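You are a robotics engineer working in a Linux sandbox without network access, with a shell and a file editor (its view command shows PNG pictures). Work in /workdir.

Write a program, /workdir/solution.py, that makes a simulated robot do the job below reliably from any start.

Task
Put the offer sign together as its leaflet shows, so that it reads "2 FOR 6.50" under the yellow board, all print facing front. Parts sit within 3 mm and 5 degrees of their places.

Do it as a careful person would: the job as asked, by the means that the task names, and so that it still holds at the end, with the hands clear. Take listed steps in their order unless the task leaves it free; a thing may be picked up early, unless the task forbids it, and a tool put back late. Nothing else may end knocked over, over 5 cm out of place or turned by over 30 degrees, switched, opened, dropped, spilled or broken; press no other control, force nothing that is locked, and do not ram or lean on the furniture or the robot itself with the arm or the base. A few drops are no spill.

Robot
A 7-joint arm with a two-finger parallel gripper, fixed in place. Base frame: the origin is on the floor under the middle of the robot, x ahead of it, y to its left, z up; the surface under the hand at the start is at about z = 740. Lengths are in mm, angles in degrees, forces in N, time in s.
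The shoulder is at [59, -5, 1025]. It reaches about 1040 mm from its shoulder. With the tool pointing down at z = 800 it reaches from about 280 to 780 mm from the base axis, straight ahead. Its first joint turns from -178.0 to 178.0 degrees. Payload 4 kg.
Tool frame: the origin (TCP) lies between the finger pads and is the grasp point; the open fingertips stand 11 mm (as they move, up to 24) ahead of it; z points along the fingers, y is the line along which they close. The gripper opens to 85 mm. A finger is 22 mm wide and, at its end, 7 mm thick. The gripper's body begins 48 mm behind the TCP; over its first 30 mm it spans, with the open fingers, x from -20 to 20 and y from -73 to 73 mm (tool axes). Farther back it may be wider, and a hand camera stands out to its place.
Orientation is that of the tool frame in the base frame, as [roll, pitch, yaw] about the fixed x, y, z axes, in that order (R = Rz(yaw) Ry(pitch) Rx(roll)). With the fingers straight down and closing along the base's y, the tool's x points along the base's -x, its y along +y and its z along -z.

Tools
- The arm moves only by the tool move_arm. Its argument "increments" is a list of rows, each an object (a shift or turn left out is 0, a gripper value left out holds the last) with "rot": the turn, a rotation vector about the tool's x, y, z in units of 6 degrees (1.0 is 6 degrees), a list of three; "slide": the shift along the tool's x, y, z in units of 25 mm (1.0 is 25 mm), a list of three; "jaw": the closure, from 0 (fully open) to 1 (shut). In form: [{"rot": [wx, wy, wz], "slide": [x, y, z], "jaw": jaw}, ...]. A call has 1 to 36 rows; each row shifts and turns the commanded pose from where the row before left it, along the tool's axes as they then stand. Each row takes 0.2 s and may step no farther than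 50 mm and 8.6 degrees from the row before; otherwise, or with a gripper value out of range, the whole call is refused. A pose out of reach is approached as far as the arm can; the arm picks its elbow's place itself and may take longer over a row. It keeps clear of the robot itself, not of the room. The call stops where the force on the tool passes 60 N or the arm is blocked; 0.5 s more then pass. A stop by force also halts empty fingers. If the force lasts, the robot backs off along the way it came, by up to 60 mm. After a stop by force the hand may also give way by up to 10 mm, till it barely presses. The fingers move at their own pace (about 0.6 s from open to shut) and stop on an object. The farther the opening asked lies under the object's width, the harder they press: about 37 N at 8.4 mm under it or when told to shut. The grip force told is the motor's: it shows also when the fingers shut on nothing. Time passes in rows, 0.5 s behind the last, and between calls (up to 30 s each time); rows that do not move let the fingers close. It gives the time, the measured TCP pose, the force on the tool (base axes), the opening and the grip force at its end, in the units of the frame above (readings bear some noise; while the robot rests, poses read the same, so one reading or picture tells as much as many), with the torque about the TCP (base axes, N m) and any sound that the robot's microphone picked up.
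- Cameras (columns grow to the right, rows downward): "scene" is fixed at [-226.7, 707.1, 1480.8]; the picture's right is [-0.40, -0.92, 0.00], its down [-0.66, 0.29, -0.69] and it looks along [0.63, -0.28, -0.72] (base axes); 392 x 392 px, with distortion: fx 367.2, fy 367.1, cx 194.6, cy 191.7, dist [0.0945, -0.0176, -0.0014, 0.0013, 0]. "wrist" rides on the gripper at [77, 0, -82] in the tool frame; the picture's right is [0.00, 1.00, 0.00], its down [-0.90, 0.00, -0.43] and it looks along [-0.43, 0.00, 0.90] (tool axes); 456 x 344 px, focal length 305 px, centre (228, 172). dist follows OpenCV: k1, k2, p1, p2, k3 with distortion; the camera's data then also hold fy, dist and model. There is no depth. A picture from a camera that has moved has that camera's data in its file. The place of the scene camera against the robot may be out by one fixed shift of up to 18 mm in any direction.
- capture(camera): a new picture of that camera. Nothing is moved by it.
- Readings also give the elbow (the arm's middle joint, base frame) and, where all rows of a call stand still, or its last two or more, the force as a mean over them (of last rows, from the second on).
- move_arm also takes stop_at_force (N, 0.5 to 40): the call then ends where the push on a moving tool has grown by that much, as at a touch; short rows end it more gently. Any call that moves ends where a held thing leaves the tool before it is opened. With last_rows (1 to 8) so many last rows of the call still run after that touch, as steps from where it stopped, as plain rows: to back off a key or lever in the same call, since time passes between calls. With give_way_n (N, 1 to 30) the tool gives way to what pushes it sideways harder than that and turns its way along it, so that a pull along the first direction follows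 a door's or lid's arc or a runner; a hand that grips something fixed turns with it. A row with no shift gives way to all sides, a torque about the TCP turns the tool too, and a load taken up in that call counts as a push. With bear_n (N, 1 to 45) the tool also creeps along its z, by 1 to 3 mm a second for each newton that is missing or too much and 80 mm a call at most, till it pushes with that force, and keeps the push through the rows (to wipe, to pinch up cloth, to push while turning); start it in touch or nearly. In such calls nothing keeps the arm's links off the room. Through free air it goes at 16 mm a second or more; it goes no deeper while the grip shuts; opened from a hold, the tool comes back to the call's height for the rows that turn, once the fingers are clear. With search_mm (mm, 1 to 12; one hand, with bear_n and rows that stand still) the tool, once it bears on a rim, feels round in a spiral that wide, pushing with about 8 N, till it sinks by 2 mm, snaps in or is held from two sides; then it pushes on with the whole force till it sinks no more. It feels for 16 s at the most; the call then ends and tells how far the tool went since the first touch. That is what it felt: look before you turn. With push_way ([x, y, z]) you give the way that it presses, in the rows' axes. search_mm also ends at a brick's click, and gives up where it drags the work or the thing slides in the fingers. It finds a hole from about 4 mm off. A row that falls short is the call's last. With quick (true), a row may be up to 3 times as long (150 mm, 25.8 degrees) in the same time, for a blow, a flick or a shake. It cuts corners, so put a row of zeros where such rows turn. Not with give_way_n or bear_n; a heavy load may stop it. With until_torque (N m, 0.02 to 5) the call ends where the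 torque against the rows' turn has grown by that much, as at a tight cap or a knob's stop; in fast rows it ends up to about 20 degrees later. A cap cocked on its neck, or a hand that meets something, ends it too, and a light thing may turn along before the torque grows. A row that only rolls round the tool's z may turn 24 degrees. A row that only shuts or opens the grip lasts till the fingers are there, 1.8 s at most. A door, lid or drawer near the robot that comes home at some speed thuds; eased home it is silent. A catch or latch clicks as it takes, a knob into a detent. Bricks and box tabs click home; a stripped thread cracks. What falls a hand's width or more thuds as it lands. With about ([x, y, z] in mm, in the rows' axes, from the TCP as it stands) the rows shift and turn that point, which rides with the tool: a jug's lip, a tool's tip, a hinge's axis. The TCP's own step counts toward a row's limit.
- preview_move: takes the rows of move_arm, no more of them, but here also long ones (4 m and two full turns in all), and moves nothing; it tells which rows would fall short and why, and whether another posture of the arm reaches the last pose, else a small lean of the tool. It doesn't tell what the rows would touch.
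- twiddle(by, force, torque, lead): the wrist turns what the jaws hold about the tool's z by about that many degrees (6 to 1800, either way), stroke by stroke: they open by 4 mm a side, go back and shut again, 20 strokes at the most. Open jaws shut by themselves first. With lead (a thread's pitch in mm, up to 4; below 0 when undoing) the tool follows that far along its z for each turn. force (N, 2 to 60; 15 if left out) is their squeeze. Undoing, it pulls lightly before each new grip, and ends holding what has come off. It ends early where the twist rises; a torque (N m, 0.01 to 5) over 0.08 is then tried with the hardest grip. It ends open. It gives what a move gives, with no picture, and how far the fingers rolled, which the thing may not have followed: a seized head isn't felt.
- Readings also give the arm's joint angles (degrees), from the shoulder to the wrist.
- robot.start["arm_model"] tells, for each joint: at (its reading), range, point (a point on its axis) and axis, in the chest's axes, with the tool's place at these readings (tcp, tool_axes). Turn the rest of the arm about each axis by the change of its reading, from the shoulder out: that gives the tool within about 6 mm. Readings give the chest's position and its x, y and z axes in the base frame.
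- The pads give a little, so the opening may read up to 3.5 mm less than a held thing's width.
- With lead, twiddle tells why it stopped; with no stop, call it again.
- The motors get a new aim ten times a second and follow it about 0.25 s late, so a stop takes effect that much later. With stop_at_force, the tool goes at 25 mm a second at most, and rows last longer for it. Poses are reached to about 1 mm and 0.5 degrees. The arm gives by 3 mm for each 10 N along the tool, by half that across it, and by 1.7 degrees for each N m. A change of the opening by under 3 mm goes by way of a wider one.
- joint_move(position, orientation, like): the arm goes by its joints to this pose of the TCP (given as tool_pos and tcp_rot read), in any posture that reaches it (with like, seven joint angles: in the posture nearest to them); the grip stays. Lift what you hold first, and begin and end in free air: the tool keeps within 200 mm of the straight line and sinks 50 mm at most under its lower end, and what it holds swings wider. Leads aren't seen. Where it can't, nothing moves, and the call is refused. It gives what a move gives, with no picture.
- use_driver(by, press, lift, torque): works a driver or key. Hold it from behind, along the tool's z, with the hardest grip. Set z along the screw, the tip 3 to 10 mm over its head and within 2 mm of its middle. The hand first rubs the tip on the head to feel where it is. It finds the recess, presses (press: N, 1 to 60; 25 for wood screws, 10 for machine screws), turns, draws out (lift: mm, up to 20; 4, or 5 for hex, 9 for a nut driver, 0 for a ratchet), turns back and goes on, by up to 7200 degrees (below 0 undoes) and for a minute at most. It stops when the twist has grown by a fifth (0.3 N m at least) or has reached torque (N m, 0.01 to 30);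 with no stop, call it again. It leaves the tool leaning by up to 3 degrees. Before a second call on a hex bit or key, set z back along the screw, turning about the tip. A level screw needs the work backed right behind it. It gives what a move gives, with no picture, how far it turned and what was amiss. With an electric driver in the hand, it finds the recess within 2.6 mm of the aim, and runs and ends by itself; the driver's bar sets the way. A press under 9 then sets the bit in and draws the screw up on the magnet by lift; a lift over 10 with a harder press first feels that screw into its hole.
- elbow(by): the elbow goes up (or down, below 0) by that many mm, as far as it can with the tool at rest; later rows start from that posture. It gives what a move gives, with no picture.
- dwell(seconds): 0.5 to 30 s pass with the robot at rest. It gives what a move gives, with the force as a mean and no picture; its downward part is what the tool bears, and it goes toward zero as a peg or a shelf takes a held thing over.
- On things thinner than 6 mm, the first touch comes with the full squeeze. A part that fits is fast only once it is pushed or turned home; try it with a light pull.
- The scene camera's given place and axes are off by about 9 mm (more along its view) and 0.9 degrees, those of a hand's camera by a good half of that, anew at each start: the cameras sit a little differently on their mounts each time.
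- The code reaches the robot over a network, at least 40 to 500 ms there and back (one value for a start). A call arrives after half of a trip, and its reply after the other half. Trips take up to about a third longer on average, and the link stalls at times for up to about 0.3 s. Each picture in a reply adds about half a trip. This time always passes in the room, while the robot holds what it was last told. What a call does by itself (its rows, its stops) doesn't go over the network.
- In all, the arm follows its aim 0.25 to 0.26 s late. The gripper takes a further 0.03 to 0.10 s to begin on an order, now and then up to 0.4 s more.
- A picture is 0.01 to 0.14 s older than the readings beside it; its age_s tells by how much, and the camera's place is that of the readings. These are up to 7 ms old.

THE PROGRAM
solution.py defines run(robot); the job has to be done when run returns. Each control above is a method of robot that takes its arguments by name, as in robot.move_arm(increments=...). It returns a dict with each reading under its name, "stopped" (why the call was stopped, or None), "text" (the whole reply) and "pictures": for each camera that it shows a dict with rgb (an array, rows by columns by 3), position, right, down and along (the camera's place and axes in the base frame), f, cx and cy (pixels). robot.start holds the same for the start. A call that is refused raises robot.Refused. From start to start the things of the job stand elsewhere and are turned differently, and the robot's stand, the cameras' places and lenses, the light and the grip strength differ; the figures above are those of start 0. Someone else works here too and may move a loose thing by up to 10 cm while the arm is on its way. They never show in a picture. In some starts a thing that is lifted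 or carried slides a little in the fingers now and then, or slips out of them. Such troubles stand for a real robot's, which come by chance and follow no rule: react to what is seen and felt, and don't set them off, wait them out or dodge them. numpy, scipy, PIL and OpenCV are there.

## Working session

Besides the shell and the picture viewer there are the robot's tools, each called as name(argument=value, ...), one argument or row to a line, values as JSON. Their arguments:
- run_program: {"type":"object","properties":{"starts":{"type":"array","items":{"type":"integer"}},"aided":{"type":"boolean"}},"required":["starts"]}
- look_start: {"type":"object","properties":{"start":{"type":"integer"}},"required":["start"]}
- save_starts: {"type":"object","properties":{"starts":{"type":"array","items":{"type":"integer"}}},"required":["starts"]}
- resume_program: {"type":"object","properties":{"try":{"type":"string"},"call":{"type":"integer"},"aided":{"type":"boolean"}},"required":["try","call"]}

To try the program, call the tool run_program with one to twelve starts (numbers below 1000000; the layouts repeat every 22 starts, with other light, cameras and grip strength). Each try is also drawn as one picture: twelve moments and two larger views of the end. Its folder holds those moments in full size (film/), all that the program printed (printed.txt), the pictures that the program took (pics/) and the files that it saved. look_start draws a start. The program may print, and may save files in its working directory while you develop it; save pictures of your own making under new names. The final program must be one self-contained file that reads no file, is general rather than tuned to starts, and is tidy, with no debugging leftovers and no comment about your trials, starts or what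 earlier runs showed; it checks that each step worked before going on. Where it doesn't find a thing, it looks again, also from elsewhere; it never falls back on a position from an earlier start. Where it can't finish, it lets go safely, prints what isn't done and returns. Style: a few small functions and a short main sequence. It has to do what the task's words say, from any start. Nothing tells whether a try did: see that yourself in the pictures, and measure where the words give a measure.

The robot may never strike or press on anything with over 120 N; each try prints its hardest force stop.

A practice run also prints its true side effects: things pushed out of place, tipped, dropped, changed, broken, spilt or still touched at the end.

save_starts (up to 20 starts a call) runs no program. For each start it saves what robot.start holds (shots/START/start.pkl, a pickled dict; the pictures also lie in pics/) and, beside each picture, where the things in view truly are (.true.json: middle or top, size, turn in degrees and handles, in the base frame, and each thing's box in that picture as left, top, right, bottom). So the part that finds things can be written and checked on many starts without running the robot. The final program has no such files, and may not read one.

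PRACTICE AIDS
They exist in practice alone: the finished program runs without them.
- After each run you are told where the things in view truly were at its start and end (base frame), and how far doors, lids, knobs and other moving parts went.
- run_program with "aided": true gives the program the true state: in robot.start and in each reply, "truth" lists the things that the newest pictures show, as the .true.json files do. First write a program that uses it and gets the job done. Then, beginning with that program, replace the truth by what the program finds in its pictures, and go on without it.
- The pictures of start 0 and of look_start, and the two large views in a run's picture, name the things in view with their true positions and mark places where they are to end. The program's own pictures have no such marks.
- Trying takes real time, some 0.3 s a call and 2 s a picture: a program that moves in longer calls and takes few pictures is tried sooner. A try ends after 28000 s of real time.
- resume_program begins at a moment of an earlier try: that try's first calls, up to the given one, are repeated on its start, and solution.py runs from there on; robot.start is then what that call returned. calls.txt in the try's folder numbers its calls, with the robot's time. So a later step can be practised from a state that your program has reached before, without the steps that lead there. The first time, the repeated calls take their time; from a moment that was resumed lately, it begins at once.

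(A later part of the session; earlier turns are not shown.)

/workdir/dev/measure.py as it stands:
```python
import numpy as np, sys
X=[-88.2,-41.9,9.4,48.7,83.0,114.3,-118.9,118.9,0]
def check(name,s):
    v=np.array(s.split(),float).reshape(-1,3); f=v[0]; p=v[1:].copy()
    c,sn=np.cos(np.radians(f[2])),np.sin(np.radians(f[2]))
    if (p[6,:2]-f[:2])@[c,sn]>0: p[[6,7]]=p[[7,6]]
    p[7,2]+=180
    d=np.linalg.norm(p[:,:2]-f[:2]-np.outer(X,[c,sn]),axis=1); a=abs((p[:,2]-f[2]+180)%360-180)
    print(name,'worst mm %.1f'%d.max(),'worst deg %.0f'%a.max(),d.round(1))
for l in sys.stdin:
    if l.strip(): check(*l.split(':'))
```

run_program(
  starts=[711,712,713,714,715,716,717,718,719,720,721],
)

```text
start 711: the program ran to its end; ended at 894 s after 337 calls; force stops 0; side effects: none; picture: runs/055_start711/film.png
truly, at the start (base frame, mm): sign foot middle [337.0, 470.0, 771.0], turned -45.0 degrees; figure two block middle [343.0, 342.0, 765.0], turned 41.0 degrees; word block middle [79.0, 645.0, 765.0], turned 110.0 degrees; figure six block middle [634.0, 288.0, 765.0], turned 111.0 degrees; figure five block middle [222.0, 476.0, 765.0], turned 136.0 degrees; figure zero block middle [310.0, 701.0, 765.0], turned 85.0 degrees; end piece middle [117.0, 534.0, 765.0], turned -130.0 degrees; grooved post middle [554.0, 503.0, 798.0], turned -143.0 degrees; grooved post middle [585.0, 462.0, 798.0], turned -143.0 degrees; offer board middle [374.0, 553.0, 785.0], turned -44.0 degrees; figure three block middle [483.0, 281.0, 765.0], turned -40.0 degrees; figure eight block middle [158.0, 430.0, 765.0], turned -50.0 degrees; pen carton middle [559.0, 99.0, 749.0], turned 44.0 degrees; card holder middle [374.0, 552.0, 751.0], turned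 -44.0 degrees; post holder middle [570.0, 483.0, 755.0], turned -53.0 degrees; index tab carton middle [672.0, 205.0, 749.0], turned 49.0 degrees
truly, at the end (base frame, mm): sign foot middle [337.0, 470.0, 771.0], turned -45.0 degrees; figure two block middle [274.0, 532.0, 777.0], turned -45.0 degrees; word block middle [307.0, 499.0, 777.0], turned -45.0 degrees; figure six block middle [343.0, 464.0, 777.0], turned -45.0 degrees; figure five block middle [371.0, 436.0, 777.0], turned -45.0 degrees; figure zero block middle [395.0, 412.0, 777.0], turned -45.0 degrees; end piece middle [417.0, 390.0, 777.0], turned -45.0 degrees; grooved post middle [421.0, 386.0, 824.0], turned 135.0 degrees; grooved post middle [252.0, 553.0, 824.0], turned -45.0 degrees; offer board middle [337.0, 469.0, 853.0], turned -45.0 degrees; card holder middle [375.0, 554.0, 751.0], turned -44.0 degrees; post holder middle [570.0, 483.0, 755.0], turned -54.0 degrees; sign leaflet middle [658.0, 635.0, 873.0], turned -49.0 degrees; figure eight block middle [158.0, 430.0, 765.0], turned -50.0 degrees
truly, parts that move: brown mailer left inner wall turns from 90 (shut) to 0 (open) degrees: 0 at the start, 0 to 0 on the way, 0 at the end; brown mailer left wall top turns from 90 (shut) to 0 (open) degrees: 0 at the start, 0 to 0 on the way, 0 at the end; brown mailer left outer wall turns from 90 (shut) to 0 (open) degrees: -0 at the start, -0 to -0 on the way, -0 at the end; brown mailer left back ear turns from 90 (shut) to 0 (open) degrees: 0 at the start, 0 to 0 on the way, 0 at the end; brown mailer left lid wing turns from 90 (shut) to 0 (open) degrees: 0 at the start, 0 to 0 on the way, 0 at the end

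start 712: the program ran to its end; ended at 864 s after 322 calls; force stops 0; side effects: none; picture: runs/055_start712/film.png
truly, at the start (base frame, mm): sign foot middle [329.0, 315.0, 771.0], turned 140.0 degrees; figure two block middle [523.0, 87.0, 765.0], turned -165.0 degrees; word block middle [195.0, 530.0, 765.0], turned -166.0 degrees; figure six block middle [205.0, 262.0, 765.0], turned 161.0 degrees; figure five block middle [368.0, 609.0, 765.0], turned -134.0 degrees; figure zero block middle [125.0, 476.0, 765.0], turned 34.0 degrees; end piece middle [397.0, 372.0, 765.0], turned -82.0 degrees; grooved post middle [563.0, 270.0, 798.0], turned -166.0 degrees; grooved post middle [575.0, 219.0, 798.0], turned -166.0 degrees; offer board middle [407.0, 478.0, 785.0], turned -45.0 degrees; figure three block middle [482.0, 210.0, 765.0], turned -40.0 degrees; figure eight block middle [158.0, 359.0, 765.0], turned -50.0 degrees; card holder middle [407.0, 477.0, 751.0], turned -45.0 degrees; post holder middle [569.0, 244.0, 755.0], turned -76.0 degrees
truly, at the end (base frame, mm): sign foot middle [329.0, 315.0, 771.0], turned 140.0 degrees; figure two block middle [396.0, 258.0, 777.0], turned 140.0 degrees; word block middle [361.0, 288.0, 777.0], turned 140.0 degrees; figure six block middle [322.0, 321.0, 777.0], turned 140.0 degrees; figure five block middle [292.0, 346.0, 777.0], turned 140.0 degrees; figure zero block middle [265.0, 368.0, 777.0], turned 141.0 degrees; end piece middle [241.0, 388.0, 777.0], turned 140.0 degrees; grooved post middle [419.0, 238.0, 824.0], turned 140.0 degrees; grooved post middle [238.0, 391.0, 824.0], turned -40.0 degrees; offer board middle [328.0, 315.0, 853.0], turned 140.0 degrees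; sign leaflet middle [586.0, 633.0, 873.0], turned -49.0 degrees; card holder middle [409.0, 479.0, 751.0], turned -45.0 degrees
truly, parts that move: brown mailer left inner wall turns from 90 (shut) to 0 (open) degrees: 0 at the start, 0 to 0 on the way, 0 at the end; brown mailer left wall top turns from 90 (shut) to 0 (open) degrees: 0 at the start, 0 to 0 on the way, 0 at the end; brown mailer left outer wall turns from 90 (shut) to 0 (open) degrees: -0 at the start, -0 to -0 on the way, -0 at the end; brown mailer left back ear turns from 90 (shut) to 0 (open) degrees: 0 at the start, 0 to 0 on the way, 0 at the end; brown mailer left front ear turns from 90 (shut) to 0 (open) degrees: -0 at the start, -0 to -0 on the way, -0 at the end

start 713: the program ran to its end; ended at 812 s after 320 calls; force stops 0; side effects: none; picture: runs/055_start713/film.png
truly, at the start (base frame, mm): sign foot middle [394.0, 401.0, 771.0], turned -44.0 degrees; figure two block middle [363.0, 270.0, 765.0], turned 57.0 degrees; word block middle [489.0, 122.0, 765.0], turned 94.0 degrees; figure six block middle [667.0, 292.0, 765.0], turned -143.0 degrees; figure five block middle [108.0, 606.0, 765.0], turned 114.0 degrees; figure zero block middle [475.0, 540.0, 765.0], turned -42.0 degrees; end piece middle [259.0, 414.0, 765.0], turned -112.0 degrees; grooved post middle [607.0, 419.0, 798.0], turned -130.0 degrees; grooved post middle [647.0, 385.0, 798.0], turned -130.0 degrees; offer board middle [416.0, 511.0, 785.0], turned -41.0 degrees; figure eight block middle [193.0, 394.0, 765.0], turned -50.0 degrees; card holder middle [415.0, 510.0, 751.0], turned -41.0 degrees
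truly, at the end (base frame, mm): sign foot middle [394.0, 402.0, 771.0], turned -44.0 degrees; figure two block middle [330.0, 462.0, 777.0], turned -44.0 degrees; word block middle [363.0, 431.0, 777.0], turned -44.0 degrees; figure six block middle [400.0, 396.0, 777.0], turned -44.0 degrees; figure five block middle [429.0, 368.0, 777.0], turned -44.0 degrees; figure zero block middle [454.0, 344.0, 777.0], turned -43.0 degrees; end piece middle [477.0, 323.0, 777.0], turned -44.0 degrees; grooved post middle [308.0, 484.0, 824.0], turned -44.0 degrees; grooved post middle [480.0, 319.0, 824.0], turned 136.0 degrees; offer board middle [395.0, 401.0, 853.0], turned -44.0 degrees; card holder middle [414.0, 509.0, 751.0], turned -42.0 degrees; sign leaflet middle [662.0, 622.0, 873.0], turned -45.0 degrees; post holder middle [627.0, 402.0, 755.0], turned -40.0 degrees
truly, parts that move: brown mailer left inner wall turns from 90 (shut) to 0 (open) degrees: 0 at the start, 0 to 0 on the way, 0 at the end; brown mailer left wall top turns from 90 (shut) to 0 (open) degrees: 0 at the start, 0 to 0 on the way, 0 at the end; brown mailer left outer wall turns from 90 (shut) to 0 (open) degrees: -0 at the start, -0 to -0 on the way, -0 at the end; brown mailer left back ear turns from 90 (shut) to 0 (open) degrees: 0 at the start, 0 to 0 on the way, 0 at the end

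start 714: the program ran to its end; ended at 1066 s after 387 calls; force stops 0; side effects: none; picture: runs/055_start714/film.png
truly, at the start (base frame, mm): sign foot middle [286.0, 481.0, 771.0], turned -43.0 degrees; figure two block middle [371.0, 244.0, 765.0], turned 164.0 degrees; word block middle [153.0, 662.0, 765.0], turned -130.0 degrees; figure six block middle [489.0, 232.0, 765.0], turned 79.0 degrees; figure five block middle [156.0, 396.0, 765.0], turned -39.0 degrees; figure zero block middle [281.0, 659.0, 765.0], turned -156.0 degrees; end piece middle [249.0, 777.0, 765.0], turned -176.0 degrees; grooved post middle [532.0, 515.0, 798.0], turned -153.0 degrees; grooved post middle [556.0, 469.0, 798.0], turned -153.0 degrees; offer board middle [376.0, 524.0, 785.0], turned -40.0 degrees; figure three block middle [447.0, 316.0, 765.0], turned -40.0 degrees; pen carton middle [523.0, 134.0, 749.0], turned 44.0 degrees; index tab carton middle [636.0, 240.0, 749.0], turned 49.0 degrees; post holder middle [544.0, 492.0, 755.0], turned -63.0 degrees; brown mailer left inner wall middle [618.0, 82.0, 741.0], turned to 0.0 degrees (shut 90.0, open 0.0); card holder middle [375.0, 523.0, 751.0], turned -40.0 degrees
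truly, at the end (base frame, mm): sign foot middle [286.0, 481.0, 771.0], turned -43.0 degrees; figure two block middle [221.0, 540.0, 777.0], turned -42.0 degrees; word block middle [255.0, 509.0, 777.0], turned -42.0 degrees; figure six block middle [293.0, 474.0, 777.0], turned -42.0 degrees; figure five block middle [322.0, 448.0, 777.0], turned -43.0 degrees; figure zero block middle [348.0, 424.0, 777.0], turned -42.0 degrees; end piece middle [371.0, 403.0, 777.0], turned -43.0 degrees; grooved post middle [374.0, 400.0, 824.0], turned 137.0 degrees; grooved post middle [198.0, 561.0, 824.0], turned -43.0 degrees; offer board middle [287.0, 481.0, 853.0], turned -42.0 degrees; card holder middle [375.0, 523.0, 751.0], turned -40.0 degrees; figure eight block middle [122.0, 465.0, 765.0], turned -50.0 degrees; sign leaflet middle [558.0, 722.0, 873.0], turned -43.0 degrees
truly, parts that move: brown mailer left inner wall turns from 90 (shut) to 0 (open) degrees: 0 at the start, 0 to 0 on the way, 0 at the end; brown mailer left outer wall turns from 90 (shut) to 0 (open) degrees: -0 at the start, -0 to -0 on the way, -0 at the end; brown mailer left wall top turns from 90 (shut) to 0 (open) degrees: 0 at the start, 0 to 0 on the way, 0 at the end; brown mailer left back ear turns from 90 (shut) to 0 (open) degrees: 0 at the start, 0 to 0 on the way, 0 at the end; brown mailer left front ear turns from 90 (shut) to 0 (open) degrees: -0 at the start, -0 to -0 on the way, -0 at the end
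Setback: the arm stopped on its way (stopped in row 8: the held thing left the tool; the commanded pose is now the measured one).

start 715: the program ran to its end; ended at 845 s after 337 calls; force stops 0; side effects: none; picture: runs/055_start715/film.png
truly, at the start (base frame, mm): sign foot middle [233.0, 514.0, 771.0], turned -35.0 degrees; figure two block middle [232.0, 637.0, 765.0], turned 138.0 degrees; word block middle [137.0, 420.0, 765.0], turned -132.0 degrees; figure six block middle [254.0, 335.0, 765.0], turned -113.0 degrees; figure five block middle [162.0, 719.0, 765.0], turned -21.0 degrees; figure zero block middle [90.0, 667.0, 765.0], turned 154.0 degrees; end piece middle [38.0, 629.0, 765.0], turned 156.0 degrees; grooved post middle [464.0, 481.0, 798.0], turned -104.0 degrees; grooved post middle [514.0, 468.0, 798.0], turned -104.0 degrees; offer board middle [311.0, 665.0, 785.0], turned -45.0 degrees; figure eight block middle [87.0, 500.0, 765.0], turned -50.0 degrees; card holder middle [310.0, 664.0, 751.0], turned -45.0 degrees; figure three block middle [412.0, 352.0, 765.0], turned -40.0 degrees
truly, at the end (base frame, mm): sign foot middle [233.0, 514.0, 771.0], turned -35.0 degrees; figure two block middle [161.0, 565.0, 777.0], turned -35.0 degrees; word block middle [199.0, 539.0, 777.0], turned -35.0 degrees; figure six block middle [240.0, 509.0, 777.0], turned -35.0 degrees; figure five block middle [272.0, 487.0, 777.0], turned -36.0 degrees; figure zero block middle [300.0, 467.0, 777.0], turned -35.0 degrees; end piece middle [326.0, 449.0, 777.0], turned -36.0 degrees; grooved post middle [136.0, 583.0, 824.0], turned -35.0 degrees; grooved post middle [330.0, 446.0, 824.0], turned 144.0 degrees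; offer board middle [233.0, 514.0, 853.0], turned -35.0 degrees; card holder middle [311.0, 665.0, 751.0], turned -46.0 degrees; sign leaflet middle [388.0, 824.0, 873.0], turned -49.0 degrees; figure eight block middle [87.0, 500.0, 765.0], turned -50.0 degrees
truly, parts that move: brown mailer left outer wall turns from 90 (shut) to 0 (open) degrees: -0 at the start, -0 to -0 on the way, -0 at the end; brown mailer left inner wall turns from 90 (shut) to 0 (open) degrees: 0 at the start, 0 to 0 on the way, 0 at the end; brown mailer left front ear turns from 90 (shut) to 0 (open) degrees: -0 at the start, -0 to -0 on the way, -0 at the end; brown mailer back wall turns from 90 (shut) to 0 (open) degrees: -0 at the start, -0 to -0 on the way, -0 at the end; brown mailer left back ear turns from 90 (shut) to 0 (open) degrees: 0 at the start, 0 to 0 on the way, 0 at the end; brown mailer left wall top turns from 90 (shut) to 0 (open) degrees: 0 at the start, 0 to 0 on the way, 0 at the end; brown mailer left lid wing turns from 90 (shut) to 0 (open) degrees: 0 at the start, 0 to 0 on the way, 0 at the end

start 716: the program ran to its end; ended at 888 s after 343 calls; force stops 0; side effects: none; picture: runs/055_start716/film.png
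truly, at the start (base frame, mm): sign foot middle [315.0, 533.0, 771.0], turned -46.0 degrees; figure two block middle [270.0, 414.0, 765.0], turned 79.0 degrees; word block middle [120.0, 688.0, 765.0], turned 140.0 degrees; figure six block middle [605.0, 388.0, 765.0], turned -132.0 degrees; figure five block middle [46.0, 678.0, 765.0], turned -21.0 degrees; figure zero block middle [73.0, 555.0, 765.0], turned 0.0 degrees; end piece middle [238.0, 698.0, 765.0], turned 51.0 degrees; grooved post middle [518.0, 489.0, 798.0], turned -142.0 degrees; grooved post middle [550.0, 448.0, 798.0], turned -142.0 degrees; offer board middle [384.0, 629.0, 785.0], turned -59.0 degrees; figure eight block middle [158.0, 500.0, 765.0], turned -50.0 degrees; figure three block middle [483.0, 352.0, 765.0], turned -40.0 degrees; card holder middle [383.0, 629.0, 751.0], turned -59.0 degrees; post holder middle [534.0, 468.0, 755.0], turned -52.0 degrees
truly, at the end (base frame, mm): sign foot middle [315.0, 533.0, 771.0], turned -46.0 degrees; figure two block middle [254.0, 596.0, 777.0], turned -46.0 degrees; word block middle [286.0, 563.0, 777.0], turned -46.0 degrees; figure six block middle [321.0, 526.0, 777.0], turned -46.0 degrees; figure five block middle [349.0, 498.0, 777.0], turned -46.0 degrees; figure zero block middle [373.0, 474.0, 777.0], turned -46.0 degrees; end piece middle [395.0, 451.0, 777.0], turned -46.0 degrees; grooved post middle [233.0, 618.0, 824.0], turned -46.0 degrees; grooved post middle [398.0, 448.0, 824.0], turned 134.0 degrees; offer board middle [316.0, 533.0, 853.0], turned -46.0 degrees; card holder middle [384.0, 629.0, 751.0], turned -59.0 degrees; figure eight block middle [158.0, 500.0, 765.0], turned -50.0 degrees; sign leaflet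 middle [537.0, 743.0, 873.0], turned -51.0 degrees
truly, parts that move: brown mailer left outer wall turns from 90 (shut) to 0 (open) degrees: -0 at the start, -0 to -0 on the way, -0 at the end; brown mailer left inner wall turns from 90 (shut) to 0 (open) degrees: 0 at the start, 0 to 0 on the way, 0 at the end; brown mailer left front ear turns from 90 (shut) to 0 (open) degrees: -0 at the start, -0 to -0 on the way, -0 at the end; brown mailer left back ear turns from 90 (shut) to 0 (open) degrees: 0 at the start, 0 to 0 on the way, 0 at the end; brown mailer left wall top turns from 90 (shut) to 0 (open) degrees: 0 at the start, 0 to 0 on the way, 0 at the end

start 717: the program ran to its end; ended at 897 s after 356 calls; force stops 0; side effects: none; picture: runs/055_start717/film.png
truly, at the start (base frame, mm): sign foot middle [237.0, 522.0, 771.0], turned -65.0 degrees; figure two block middle [325.0, 346.0, 765.0], turned -23.0 degrees; word block middle [222.0, 325.0, 765.0], turned 44.0 degrees; figure six block middle [444.0, 266.0, 765.0], turned 150.0 degrees; figure five block middle [118.0, 658.0, 765.0], turned -11.0 degrees; figure zero block middle [123.0, 829.0, 765.0], turned 126.0 degrees; end piece middle [59.0, 758.0, 765.0], turned -132.0 degrees; grooved post middle [477.0, 503.0, 798.0], turned -125.0 degrees; grooved post middle [520.0, 473.0, 798.0], turned -125.0 degrees; offer board middle [301.0, 653.0, 785.0], turned -42.0 degrees; figure eight block middle [87.0, 500.0, 765.0], turned -50.0 degrees; figure three block middle [412.0, 352.0, 765.0], turned -40.0 degrees; card holder middle [300.0, 652.0, 751.0], turned -42.0 degrees
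truly, at the end (base frame, mm): sign foot middle [236.0, 522.0, 771.0], turned -65.0 degrees; figure two block middle [199.0, 601.0, 777.0], turned -65.0 degrees; word block middle [219.0, 560.0, 777.0], turned -65.0 degrees; figure six block middle [241.0, 513.0, 777.0], turned -65.0 degrees; figure five block middle [257.0, 477.0, 777.0], turned -65.0 degrees; figure zero block middle [272.0, 446.0, 777.0], turned -66.0 degrees; end piece middle [285.0, 418.0, 777.0], turned -65.0 degrees; grooved post middle [186.0, 629.0, 824.0], turned -65.0 degrees; grooved post middle [287.0, 414.0, 824.0], turned 115.0 degrees; offer board middle [236.0, 521.0, 853.0], turned -65.0 degrees; card holder middle [300.0, 653.0, 751.0], turned -42.0 degrees; figure eight block middle [87.0, 500.0, 765.0], turned -50.0 degrees; sign leaflet middle [505.0, 725.0, 873.0], turned -46.0 degrees
truly, parts that move: brown mailer left inner wall turns from 90 (shut) to 0 (open) degrees: 0 at the start, 0 to 0 on the way, 0 at the end; brown mailer left back ear turns from 90 (shut) to 0 (open) degrees: 0 at the start, 0 to 0 on the way, 0 at the end; brown mailer left wall top turns from 90 (shut) to 0 (open) degrees: 0 at the start, 0 to 0 on the way, 0 at the end; brown mailer left lid wing turns from 90 (shut) to 0 (open) degrees: 0 at the start, 0 to 0 on the way, 0 at the end

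start 718: the program ran to its end; ended at 970 s after 351 calls; force stops 0; side effects: none; picture: runs/055_start718/film.png
truly, at the start (base frame, mm): sign foot middle [243.0, 586.0, 771.0], turned 126.0 degrees; figure two block middle [451.0, 306.0, 765.0], turned -116.0 degrees; word block middle [236.0, 421.0, 765.0], turned 22.0 degrees; figure six block middle [341.0, 325.0, 765.0], turned -34.0 degrees; figure five block middle [18.0, 660.0, 765.0], turned 113.0 degrees; figure zero block middle [83.0, 697.0, 765.0], turned 148.0 degrees; end piece middle [209.0, 821.0, 765.0], turned 32.0 degrees; grooved post middle [473.0, 499.0, 798.0], turned -111.0 degrees; grooved post middle [521.0, 480.0, 798.0], turned -111.0 degrees; offer board middle [381.0, 683.0, 785.0], turned -56.0 degrees; figure eight block middle [122.0, 536.0, 765.0], turned -50.0 degrees
truly, at the end (base frame, mm): sign foot middle [243.0, 586.0, 771.0], turned 126.0 degrees; figure two block middle [295.0, 515.0, 777.0], turned 126.0 degrees; word block middle [268.0, 552.0, 777.0], turned 126.0 degrees; figure six block middle [238.0, 593.0, 777.0], turned 126.0 degrees; figure five block middle [214.0, 625.0, 777.0], turned 126.0 degrees; figure zero block middle [194.0, 653.0, 777.0], turned 126.0 degrees; end piece middle [175.0, 679.0, 777.0], turned 126.0 degrees; grooved post middle [313.0, 490.0, 824.0], turned 126.0 degrees; grooved post middle [173.0, 683.0, 824.0], turned -54.0 degrees; offer board middle [243.0, 586.0, 853.0], turned 126.0 degrees; figure eight block middle [122.0, 536.0, 765.0], turned -50.0 degrees; card holder middle [381.0, 684.0, 751.0], turned -56.0 degrees
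truly, parts that move: brown mailer left inner wall turns from 90 (shut) to 0 (open) degrees: 0 at the start, 0 to 0 on the way, 0 at the end; brown mailer left wall top turns from 90 (shut) to 0 (open) degrees: 0 at the start, 0 to 0 on the way, 0 at the end; brown mailer left back ear turns from 90 (shut) to 0 (open) degrees: 0 at the start, 0 to 0 on the way, 0 at the end

start 719: the program ran to its end; ended at 1169 s after 437 calls; force stops 0; side effects: none; picture: runs/055_start719/film.png
truly, at the start (base frame, mm): sign foot middle [258.0, 534.0, 771.0], turned 134.0 degrees; figure two block middle [374.0, 325.0, 765.0], turned 60.0 degrees; word block middle [432.0, 230.0, 765.0], turned 171.0 degrees; figure six block middle [349.0, 582.0, 765.0], turned -24.0 degrees; figure five block middle [230.0, 794.0, 765.0], turned 126.0 degrees; figure zero block middle [-2.0, 635.0, 765.0], turned 63.0 degrees; end piece middle [286.0, 673.0, 765.0], turned -174.0 degrees; grooved post middle [462.0, 492.0, 798.0], turned -160.0 degrees; grooved post middle [479.0, 443.0, 798.0], turned -160.0 degrees; offer board middle [393.0, 666.0, 785.0], turned -42.0 degrees; pen carton middle [523.0, 205.0, 749.0], turned 44.0 degrees; brown mailer left inner wall middle [618.0, 153.0, 741.0], turned to 0.0 degrees (shut 90.0, open 0.0); brown mailer left wall top middle [642.0, 130.0, 741.0], turned to 0.0 degrees (shut 90.0, open 0.0); brown mailer left front ear middle [614.0, 40.0, 741.0], turned to -0.0 degrees (shut 90.0, open 0.0); brown mailer left outer wall middle [666.0, 106.0, 741.0], turned to -0.0 degrees (shut 90.0, open 0.0); index tab carton middle [636.0, 311.0, 749.0], turned 49.0 degrees
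truly, at the end (base frame, mm): sign foot middle [258.0, 534.0, 771.0], turned 134.0 degrees; figure two block middle [318.0, 471.0, 777.0], turned 134.0 degrees; word block middle [286.0, 505.0, 777.0], turned 134.0 degrees; figure six block middle [250.0, 542.0, 777.0], turned 134.0 degrees; figure five block middle [223.0, 570.0, 777.0], turned 133.0 degrees; figure zero block middle [199.0, 595.0, 777.0], turned 133.0 degrees; end piece middle [178.0, 618.0, 777.0], turned 134.0 degrees; grooved post middle [340.0, 449.0, 824.0], turned 134.0 degrees; grooved post middle [175.0, 621.0, 824.0], turned -46.0 degrees; offer board middle [257.0, 534.0, 853.0], turned 134.0 degrees; figure eight block middle [122.0, 536.0, 765.0], turned -50.0 degrees; card holder middle [399.0, 673.0, 751.0], turned -42.0 degrees
truly, parts that move: brown mailer left inner wall turns from 90 (shut) to 0 (open) degrees: 0 at the start, 0 to 0 on the way, 0 at the end; brown mailer left wall top turns from 90 (shut) to 0 (open) degrees: 0 at the start, 0 to 0 on the way, 0 at the end; brown mailer left front ear turns from 90 (shut) to 0 (open) degrees: -0 at the start, -0 to -0 on the way, -0 at the end; brown mailer left outer wall turns from 90 (shut) to 0 (open) degrees: -0 at the start, -0 to -0 on the way, -0 at the end; brown mailer left back ear turns from 90 (shut) to 0 (open) degrees: 0 at the start, 0 to 0 on the way, 0 at the end
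Setback: the arm stopped on its way (stopped in row 16: the held thing left the tool; the commanded pose is now the measured one).
Setback: the arm stopped on its way (stopped in row 1: the held thing left the tool; the commanded pose is now the measured one).

start 720: the program ran to its end; ended at 894 s after 344 calls; force stops 0; side effects: none; picture: runs/055_start720/film.png
truly, at the start (base frame, mm): sign foot middle [260.0, -507.0, 771.0], turned -139.0 degrees; figure two block middle [69.0, -536.0, 765.0], turned 44.0 degrees; word block middle [22.0, -634.0, 765.0], turned 145.0 degrees; figure six block middle [-103.0, -667.0, 765.0], turned -117.0 degrees; figure five block middle [480.0, -462.0, 765.0], turned 129.0 degrees; figure zero block middle [552.0, -415.0, 765.0], turned 102.0 degrees; end piece middle [156.0, -488.0, 765.0], turned 112.0 degrees; grooved post middle [193.0, -718.0, 798.0], turned 107.0 degrees; grooved post middle [144.0, -734.0, 798.0], turned 107.0 degrees; offer board middle [345.0, -593.0, 785.0], turned -120.0 degrees; arm sleeve pack middle [516.0, 191.0, 981.0], turned -51.0 degrees; figure eight block middle [218.0, -370.0, 765.0], turned -140.0 degrees
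truly, at the end (base frame, mm): sign foot middle [260.0, -507.0, 771.0], turned -139.0 degrees; figure two block middle [326.0, -449.0, 777.0], turned -139.0 degrees; word block middle [291.0, -479.0, 777.0], turned -139.0 degrees; figure six block middle [253.0, -513.0, 777.0], turned -139.0 degrees; figure five block middle [223.0, -539.0, 777.0], turned -138.0 degrees; figure zero block middle [197.0, -563.0, 777.0], turned -138.0 degrees; end piece middle [174.0, -583.0, 777.0], turned -138.0 degrees; grooved post middle [171.0, -587.0, 824.0], turned 42.0 degrees; grooved post middle [349.0, -428.0, 824.0], turned -138.0 degrees; offer board middle [261.0, -507.0, 853.0], turned -138.0 degrees; card holder middle [346.0, -594.0, 751.0], turned -120.0 degrees; sign leaflet middle [482.0, -713.0, 873.0], turned -136.0 degrees; figure eight block middle [218.0, -370.0, 765.0], turned -140.0 degrees; post holder middle [169.0, -726.0, 755.0], turned -163.0 degrees
truly, parts that move: brown mailer left inner wall turns from 90 (shut) to 0 (open) degrees: 0 at the start, 0 to 0 on the way, 0 at the end
Setback: the stand is not where it was.

start 721: the program ran to its end; ended at 1018 s after 381 calls; force stops 0; side effects: none; picture: runs/055_start721/film.png
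truly, at the start (base frame, mm): sign foot middle [332.0, 463.0, 771.0], turned -41.0 degrees; figure two block middle [211.0, 435.0, 765.0], turned 82.0 degrees; word block middle [9.0, 541.0, 765.0], turned -125.0 degrees; figure six block middle [327.0, 263.0, 765.0], turned 48.0 degrees; figure five block middle [173.0, 678.0, 765.0], turned 16.0 degrees; figure zero block middle [95.0, 604.0, 765.0], turned -61.0 degrees; end piece middle [263.0, 738.0, 765.0], turned -2.0 degrees; grooved post middle [507.0, 469.0, 798.0], turned -154.0 degrees; grooved post middle [530.0, 423.0, 798.0], turned -154.0 degrees; offer board middle [371.0, 616.0, 785.0], turned -46.0 degrees; figure three block middle [447.0, 316.0, 765.0], turned -40.0 degrees; pen carton middle [523.0, 134.0, 749.0], turned 44.0 degrees; index tab carton middle [636.0, 240.0, 749.0], turned 49.0 degrees; brown mailer left inner wall middle [618.0, 82.0, 741.0], turned to 0.0 degrees (shut 90.0, open 0.0); brown mailer left wall top middle [642.0, 59.0, 741.0], turned to 0.0 degrees (shut 90.0, open 0.0); post holder middle [519.0, 446.0, 755.0], turned -64.0 degrees
truly, at the end (base frame, mm): sign foot middle [332.0, 463.0, 771.0], turned -41.0 degrees; figure two block middle [266.0, 522.0, 777.0], turned -41.0 degrees; word block middle [301.0, 491.0, 777.0], turned -41.0 degrees; figure six block middle [339.0, 457.0, 777.0], turned -41.0 degrees; figure five block middle [369.0, 431.0, 777.0], turned -42.0 degrees; figure zero block middle [394.0, 408.0, 777.0], turned -42.0 degrees; end piece middle [417.0, 388.0, 777.0], turned -41.0 degrees; grooved post middle [421.0, 385.0, 824.0], turned 139.0 degrees; grooved post middle [243.0, 542.0, 824.0], turned -41.0 degrees; offer board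 middle [331.0, 463.0, 853.0], turned -41.0 degrees; card holder middle [370.0, 615.0, 751.0], turned -47.0 degrees; post holder middle [519.0, 446.0, 755.0], turned -65.0 degrees; sign leaflet middle [627.0, 655.0, 873.0], turned -45.0 degrees; figure three block middle [447.0, 316.0, 765.0], turned -40.0 degrees
truly, parts that move: brown mailer left inner wall turns from 90 (shut) to 0 (open) degrees: 0 at the start, 0 to 0 on the way, 0 at the end; brown mailer left wall top turns from 90 (shut) to 0 (open) degrees: 0 at the start, 0 to 0 on the way, 0 at the end; brown mailer left outer wall turns from 90 (shut) to 0 (open) degrees: -0 at the start, -0 to -0 on the way, -0 at the end; brown mailer left front ear turns from 90 (shut) to 0 (open) degrees: -0 at the start, -0 to -0 on the way, -0 at the end; brown mailer left back ear turns from 90 (shut) to 0 (open) degrees: 0 at the start, 0 to 0 on the way, 0 at the end
```

```bash
cd /workdir && python3 dev/measure.py <<'E'
711: 337 470 -45 274 532 -45 307 499 -45 343 464 -45 371 436 -45 395 412 -45 417 390 -45 421 386 135 252 553 -45 337 469 -45
712: 329 315 140 396 258 140 361 288 140 322 321 140 292 346 140 265 368 141 241 388 140 419 238 140 238 391 -40 328 315 140
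713: 394 402 -44 330 462 -44 363 431 -44 400 396 -44 429 368 -44 454 344 -43 477 323 -44 308 484 -44 480 319 136 395 401 -44
714: 286 481 -43 221 540 -42 255 509 -42 293 474 -42 322 448 -43 348 424 -42 371 403 -43 374 400 137 198 561 -43 287 481 -42
715: 233 514 -35 161 565 -35 199 539 -35 240 509 -35 272 487 -36 300 467 -35 326 449 -36 136 583 -35 330 446 144 233 514 -35
716: 315 533 -46 254 596 -46 286 563 -46 321 526 -46 349 498 -46 373 474 -46 395 451 -46 233 618 -46 398 448 134 316 533 -46
717: 236 522 -65 199 601 -65 219 560 -65 241 513 -65 257 477 -65 272 446 -66 285 418 -65 186 629 -65 287 414 115 236 521 -65
718: 243 586 126 295 515 126 268 552 126 238 593 126 214 625 126 194 653 126 175 679 126 313 490 126 173 683 -54 243 586 126
719: 258 534 134 318 471 134 286 505 134 250 542 134 223 570 133 199 595 133 178 618 134 340 449 134 175 621 -46 257 534 134
720: 260 -507 -139 326 -449 -139 291 -479 -139 253 -513 -139 223 -539 -138 197 -563 -138 174 -583 -138 171 -587 42 349 -428 -138 261 -507 -138
721: 332 463 -41 266 522 -41 301 491 -41 339 457 -41 369 431 -42 394 408 -42 417 388 -41 421 385 139 243 542 -41 331 463 -41
E
cmp solution.py runs/055_start721/solution.py && echo same; grep -c "development\|pickle\|open(\|truth" solution.py; cp solution.py bak/solution_055_final.py
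python3 - <<'E'
import cv2,glob,numpy as np
ims=[]
for n in range(711,722):
    f=sorted(glob.glob('/workdir/runs/055_start%d/film/*'%n)); f=[x for x in f if 'wrist' not in x and x.endswith('png')]
    im=cv2.imread(f[min(11,len(f)-1)]); im=cv2.resize(im,(400,400)); cv2.putText(im,str(n),(5,390),0,0.8,(0,255,255),2); ims.append(im)
print(f)
ims.append(np.zeros_like(ims[0]))
cv2.imwrite('/tmp/ends.png',np.vstack([np.hstack(ims[i:i+4]) for i in (0,4,8)]))
E
```

```text
711 worst mm 1.4 worst deg 0 [0.7 0.7 0.9 0.6 1.  1.2 1.4 0.1 1. ]
712 worst mm 1.2 worst deg 1 [0.6 0.1 0.2 0.4 0.5 0.6 1.2 0.4 1. ]
713 worst mm 1.4 worst deg 1 [1.4 0.9 0.9 0.2 0.5 0.9 0.8 0.6 1.4]
714 worst mm 1.5 worst deg 1 [1.3 0.7 0.6 0.4 1.4 1.4 1.5 1.  1. ]
715 worst mm 1.3 worst deg 1 [0.5 1.  0.8 1.3 1.2 0.8 0.9 0.4 0. ]
716 worst mm 1.0 worst deg 0 [0.5 0.2 0.6 0.2 0.8 0.6 0.8 0.7 1. ]
717 worst mm 1.2 worst deg 1 [1.  0.7 1.1 1.  1.2 0.8 0.8 0.8 1. ]
718 worst mm 1.0 worst deg 0 [0.4 0.4 0.8 0.5 0.3 1.  0.2 0.8 0. ]
719 worst mm 1.9 worst deg 1 [1.3 1.6 1.9 1.5 1.9 1.9 0.8 1.5 1. ]
720 worst mm 2.1 worst deg 1 [0.6 0.8 0.2 0.3 1.6 1.  1.2 2.1 1. ]
721 worst mm 1.3 worst deg 1 [1.3 0.8 0.2 0.3 0.8 1.3 1.2 0.7 1. ]
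same
0
['/workdir/runs/055_start721/film/00_0s.png', '/workdir/runs/055_start721/film/01_28s.png', '/workdir/runs/055_start721/film/02_96s.png', '/workdir/runs/055_start721/film/03_125s.png', '/workdir/runs/055_start721/film/04_199s.png', '/workdir/runs/055_start721/film/05_249s.png', '/workdir/runs/055_start721/film/06_327s.png', '/workdir/runs/055_start721/film/07_409s.png', '/workdir/runs/055_start721/film/08_509s.png', '/workdir/runs/055_start721/film/09_633s.png', '/workdir/runs/055_start721/film/10_830s.png', '/workdir/runs/055_start721/film/11_1018s.png']
```

View /tmp/ends.png

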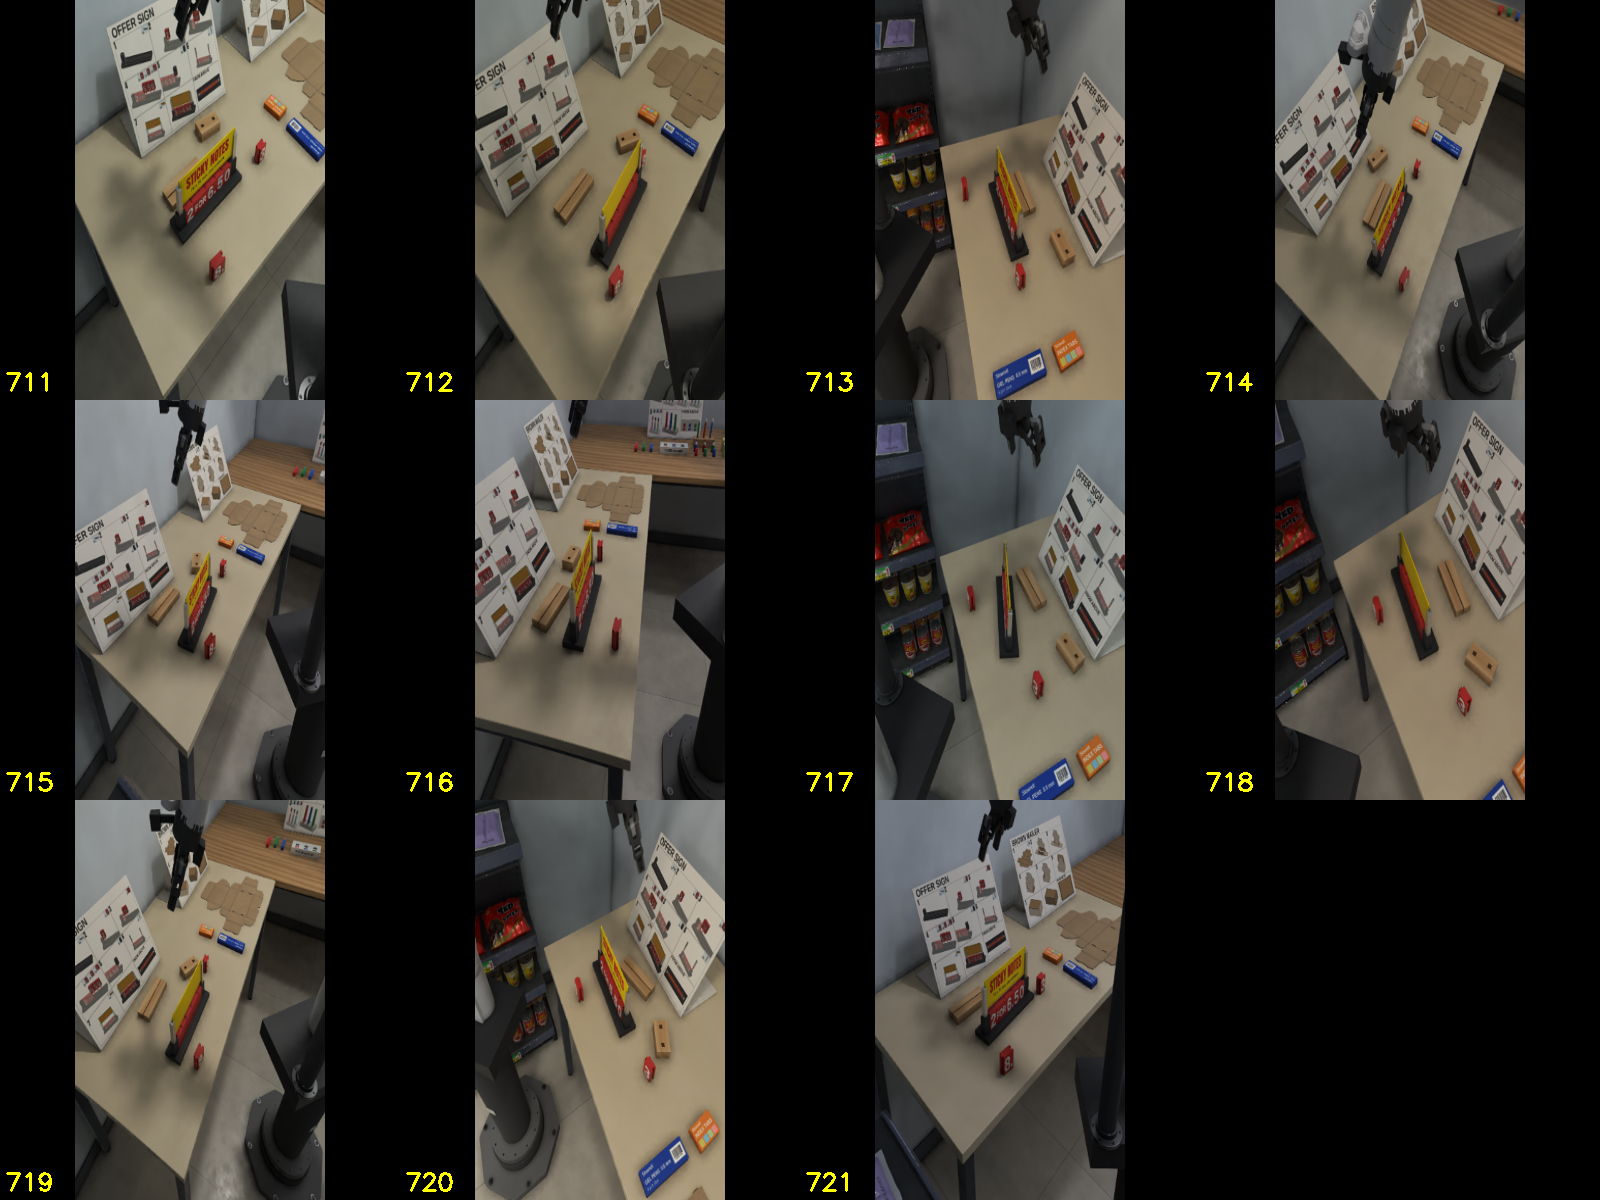

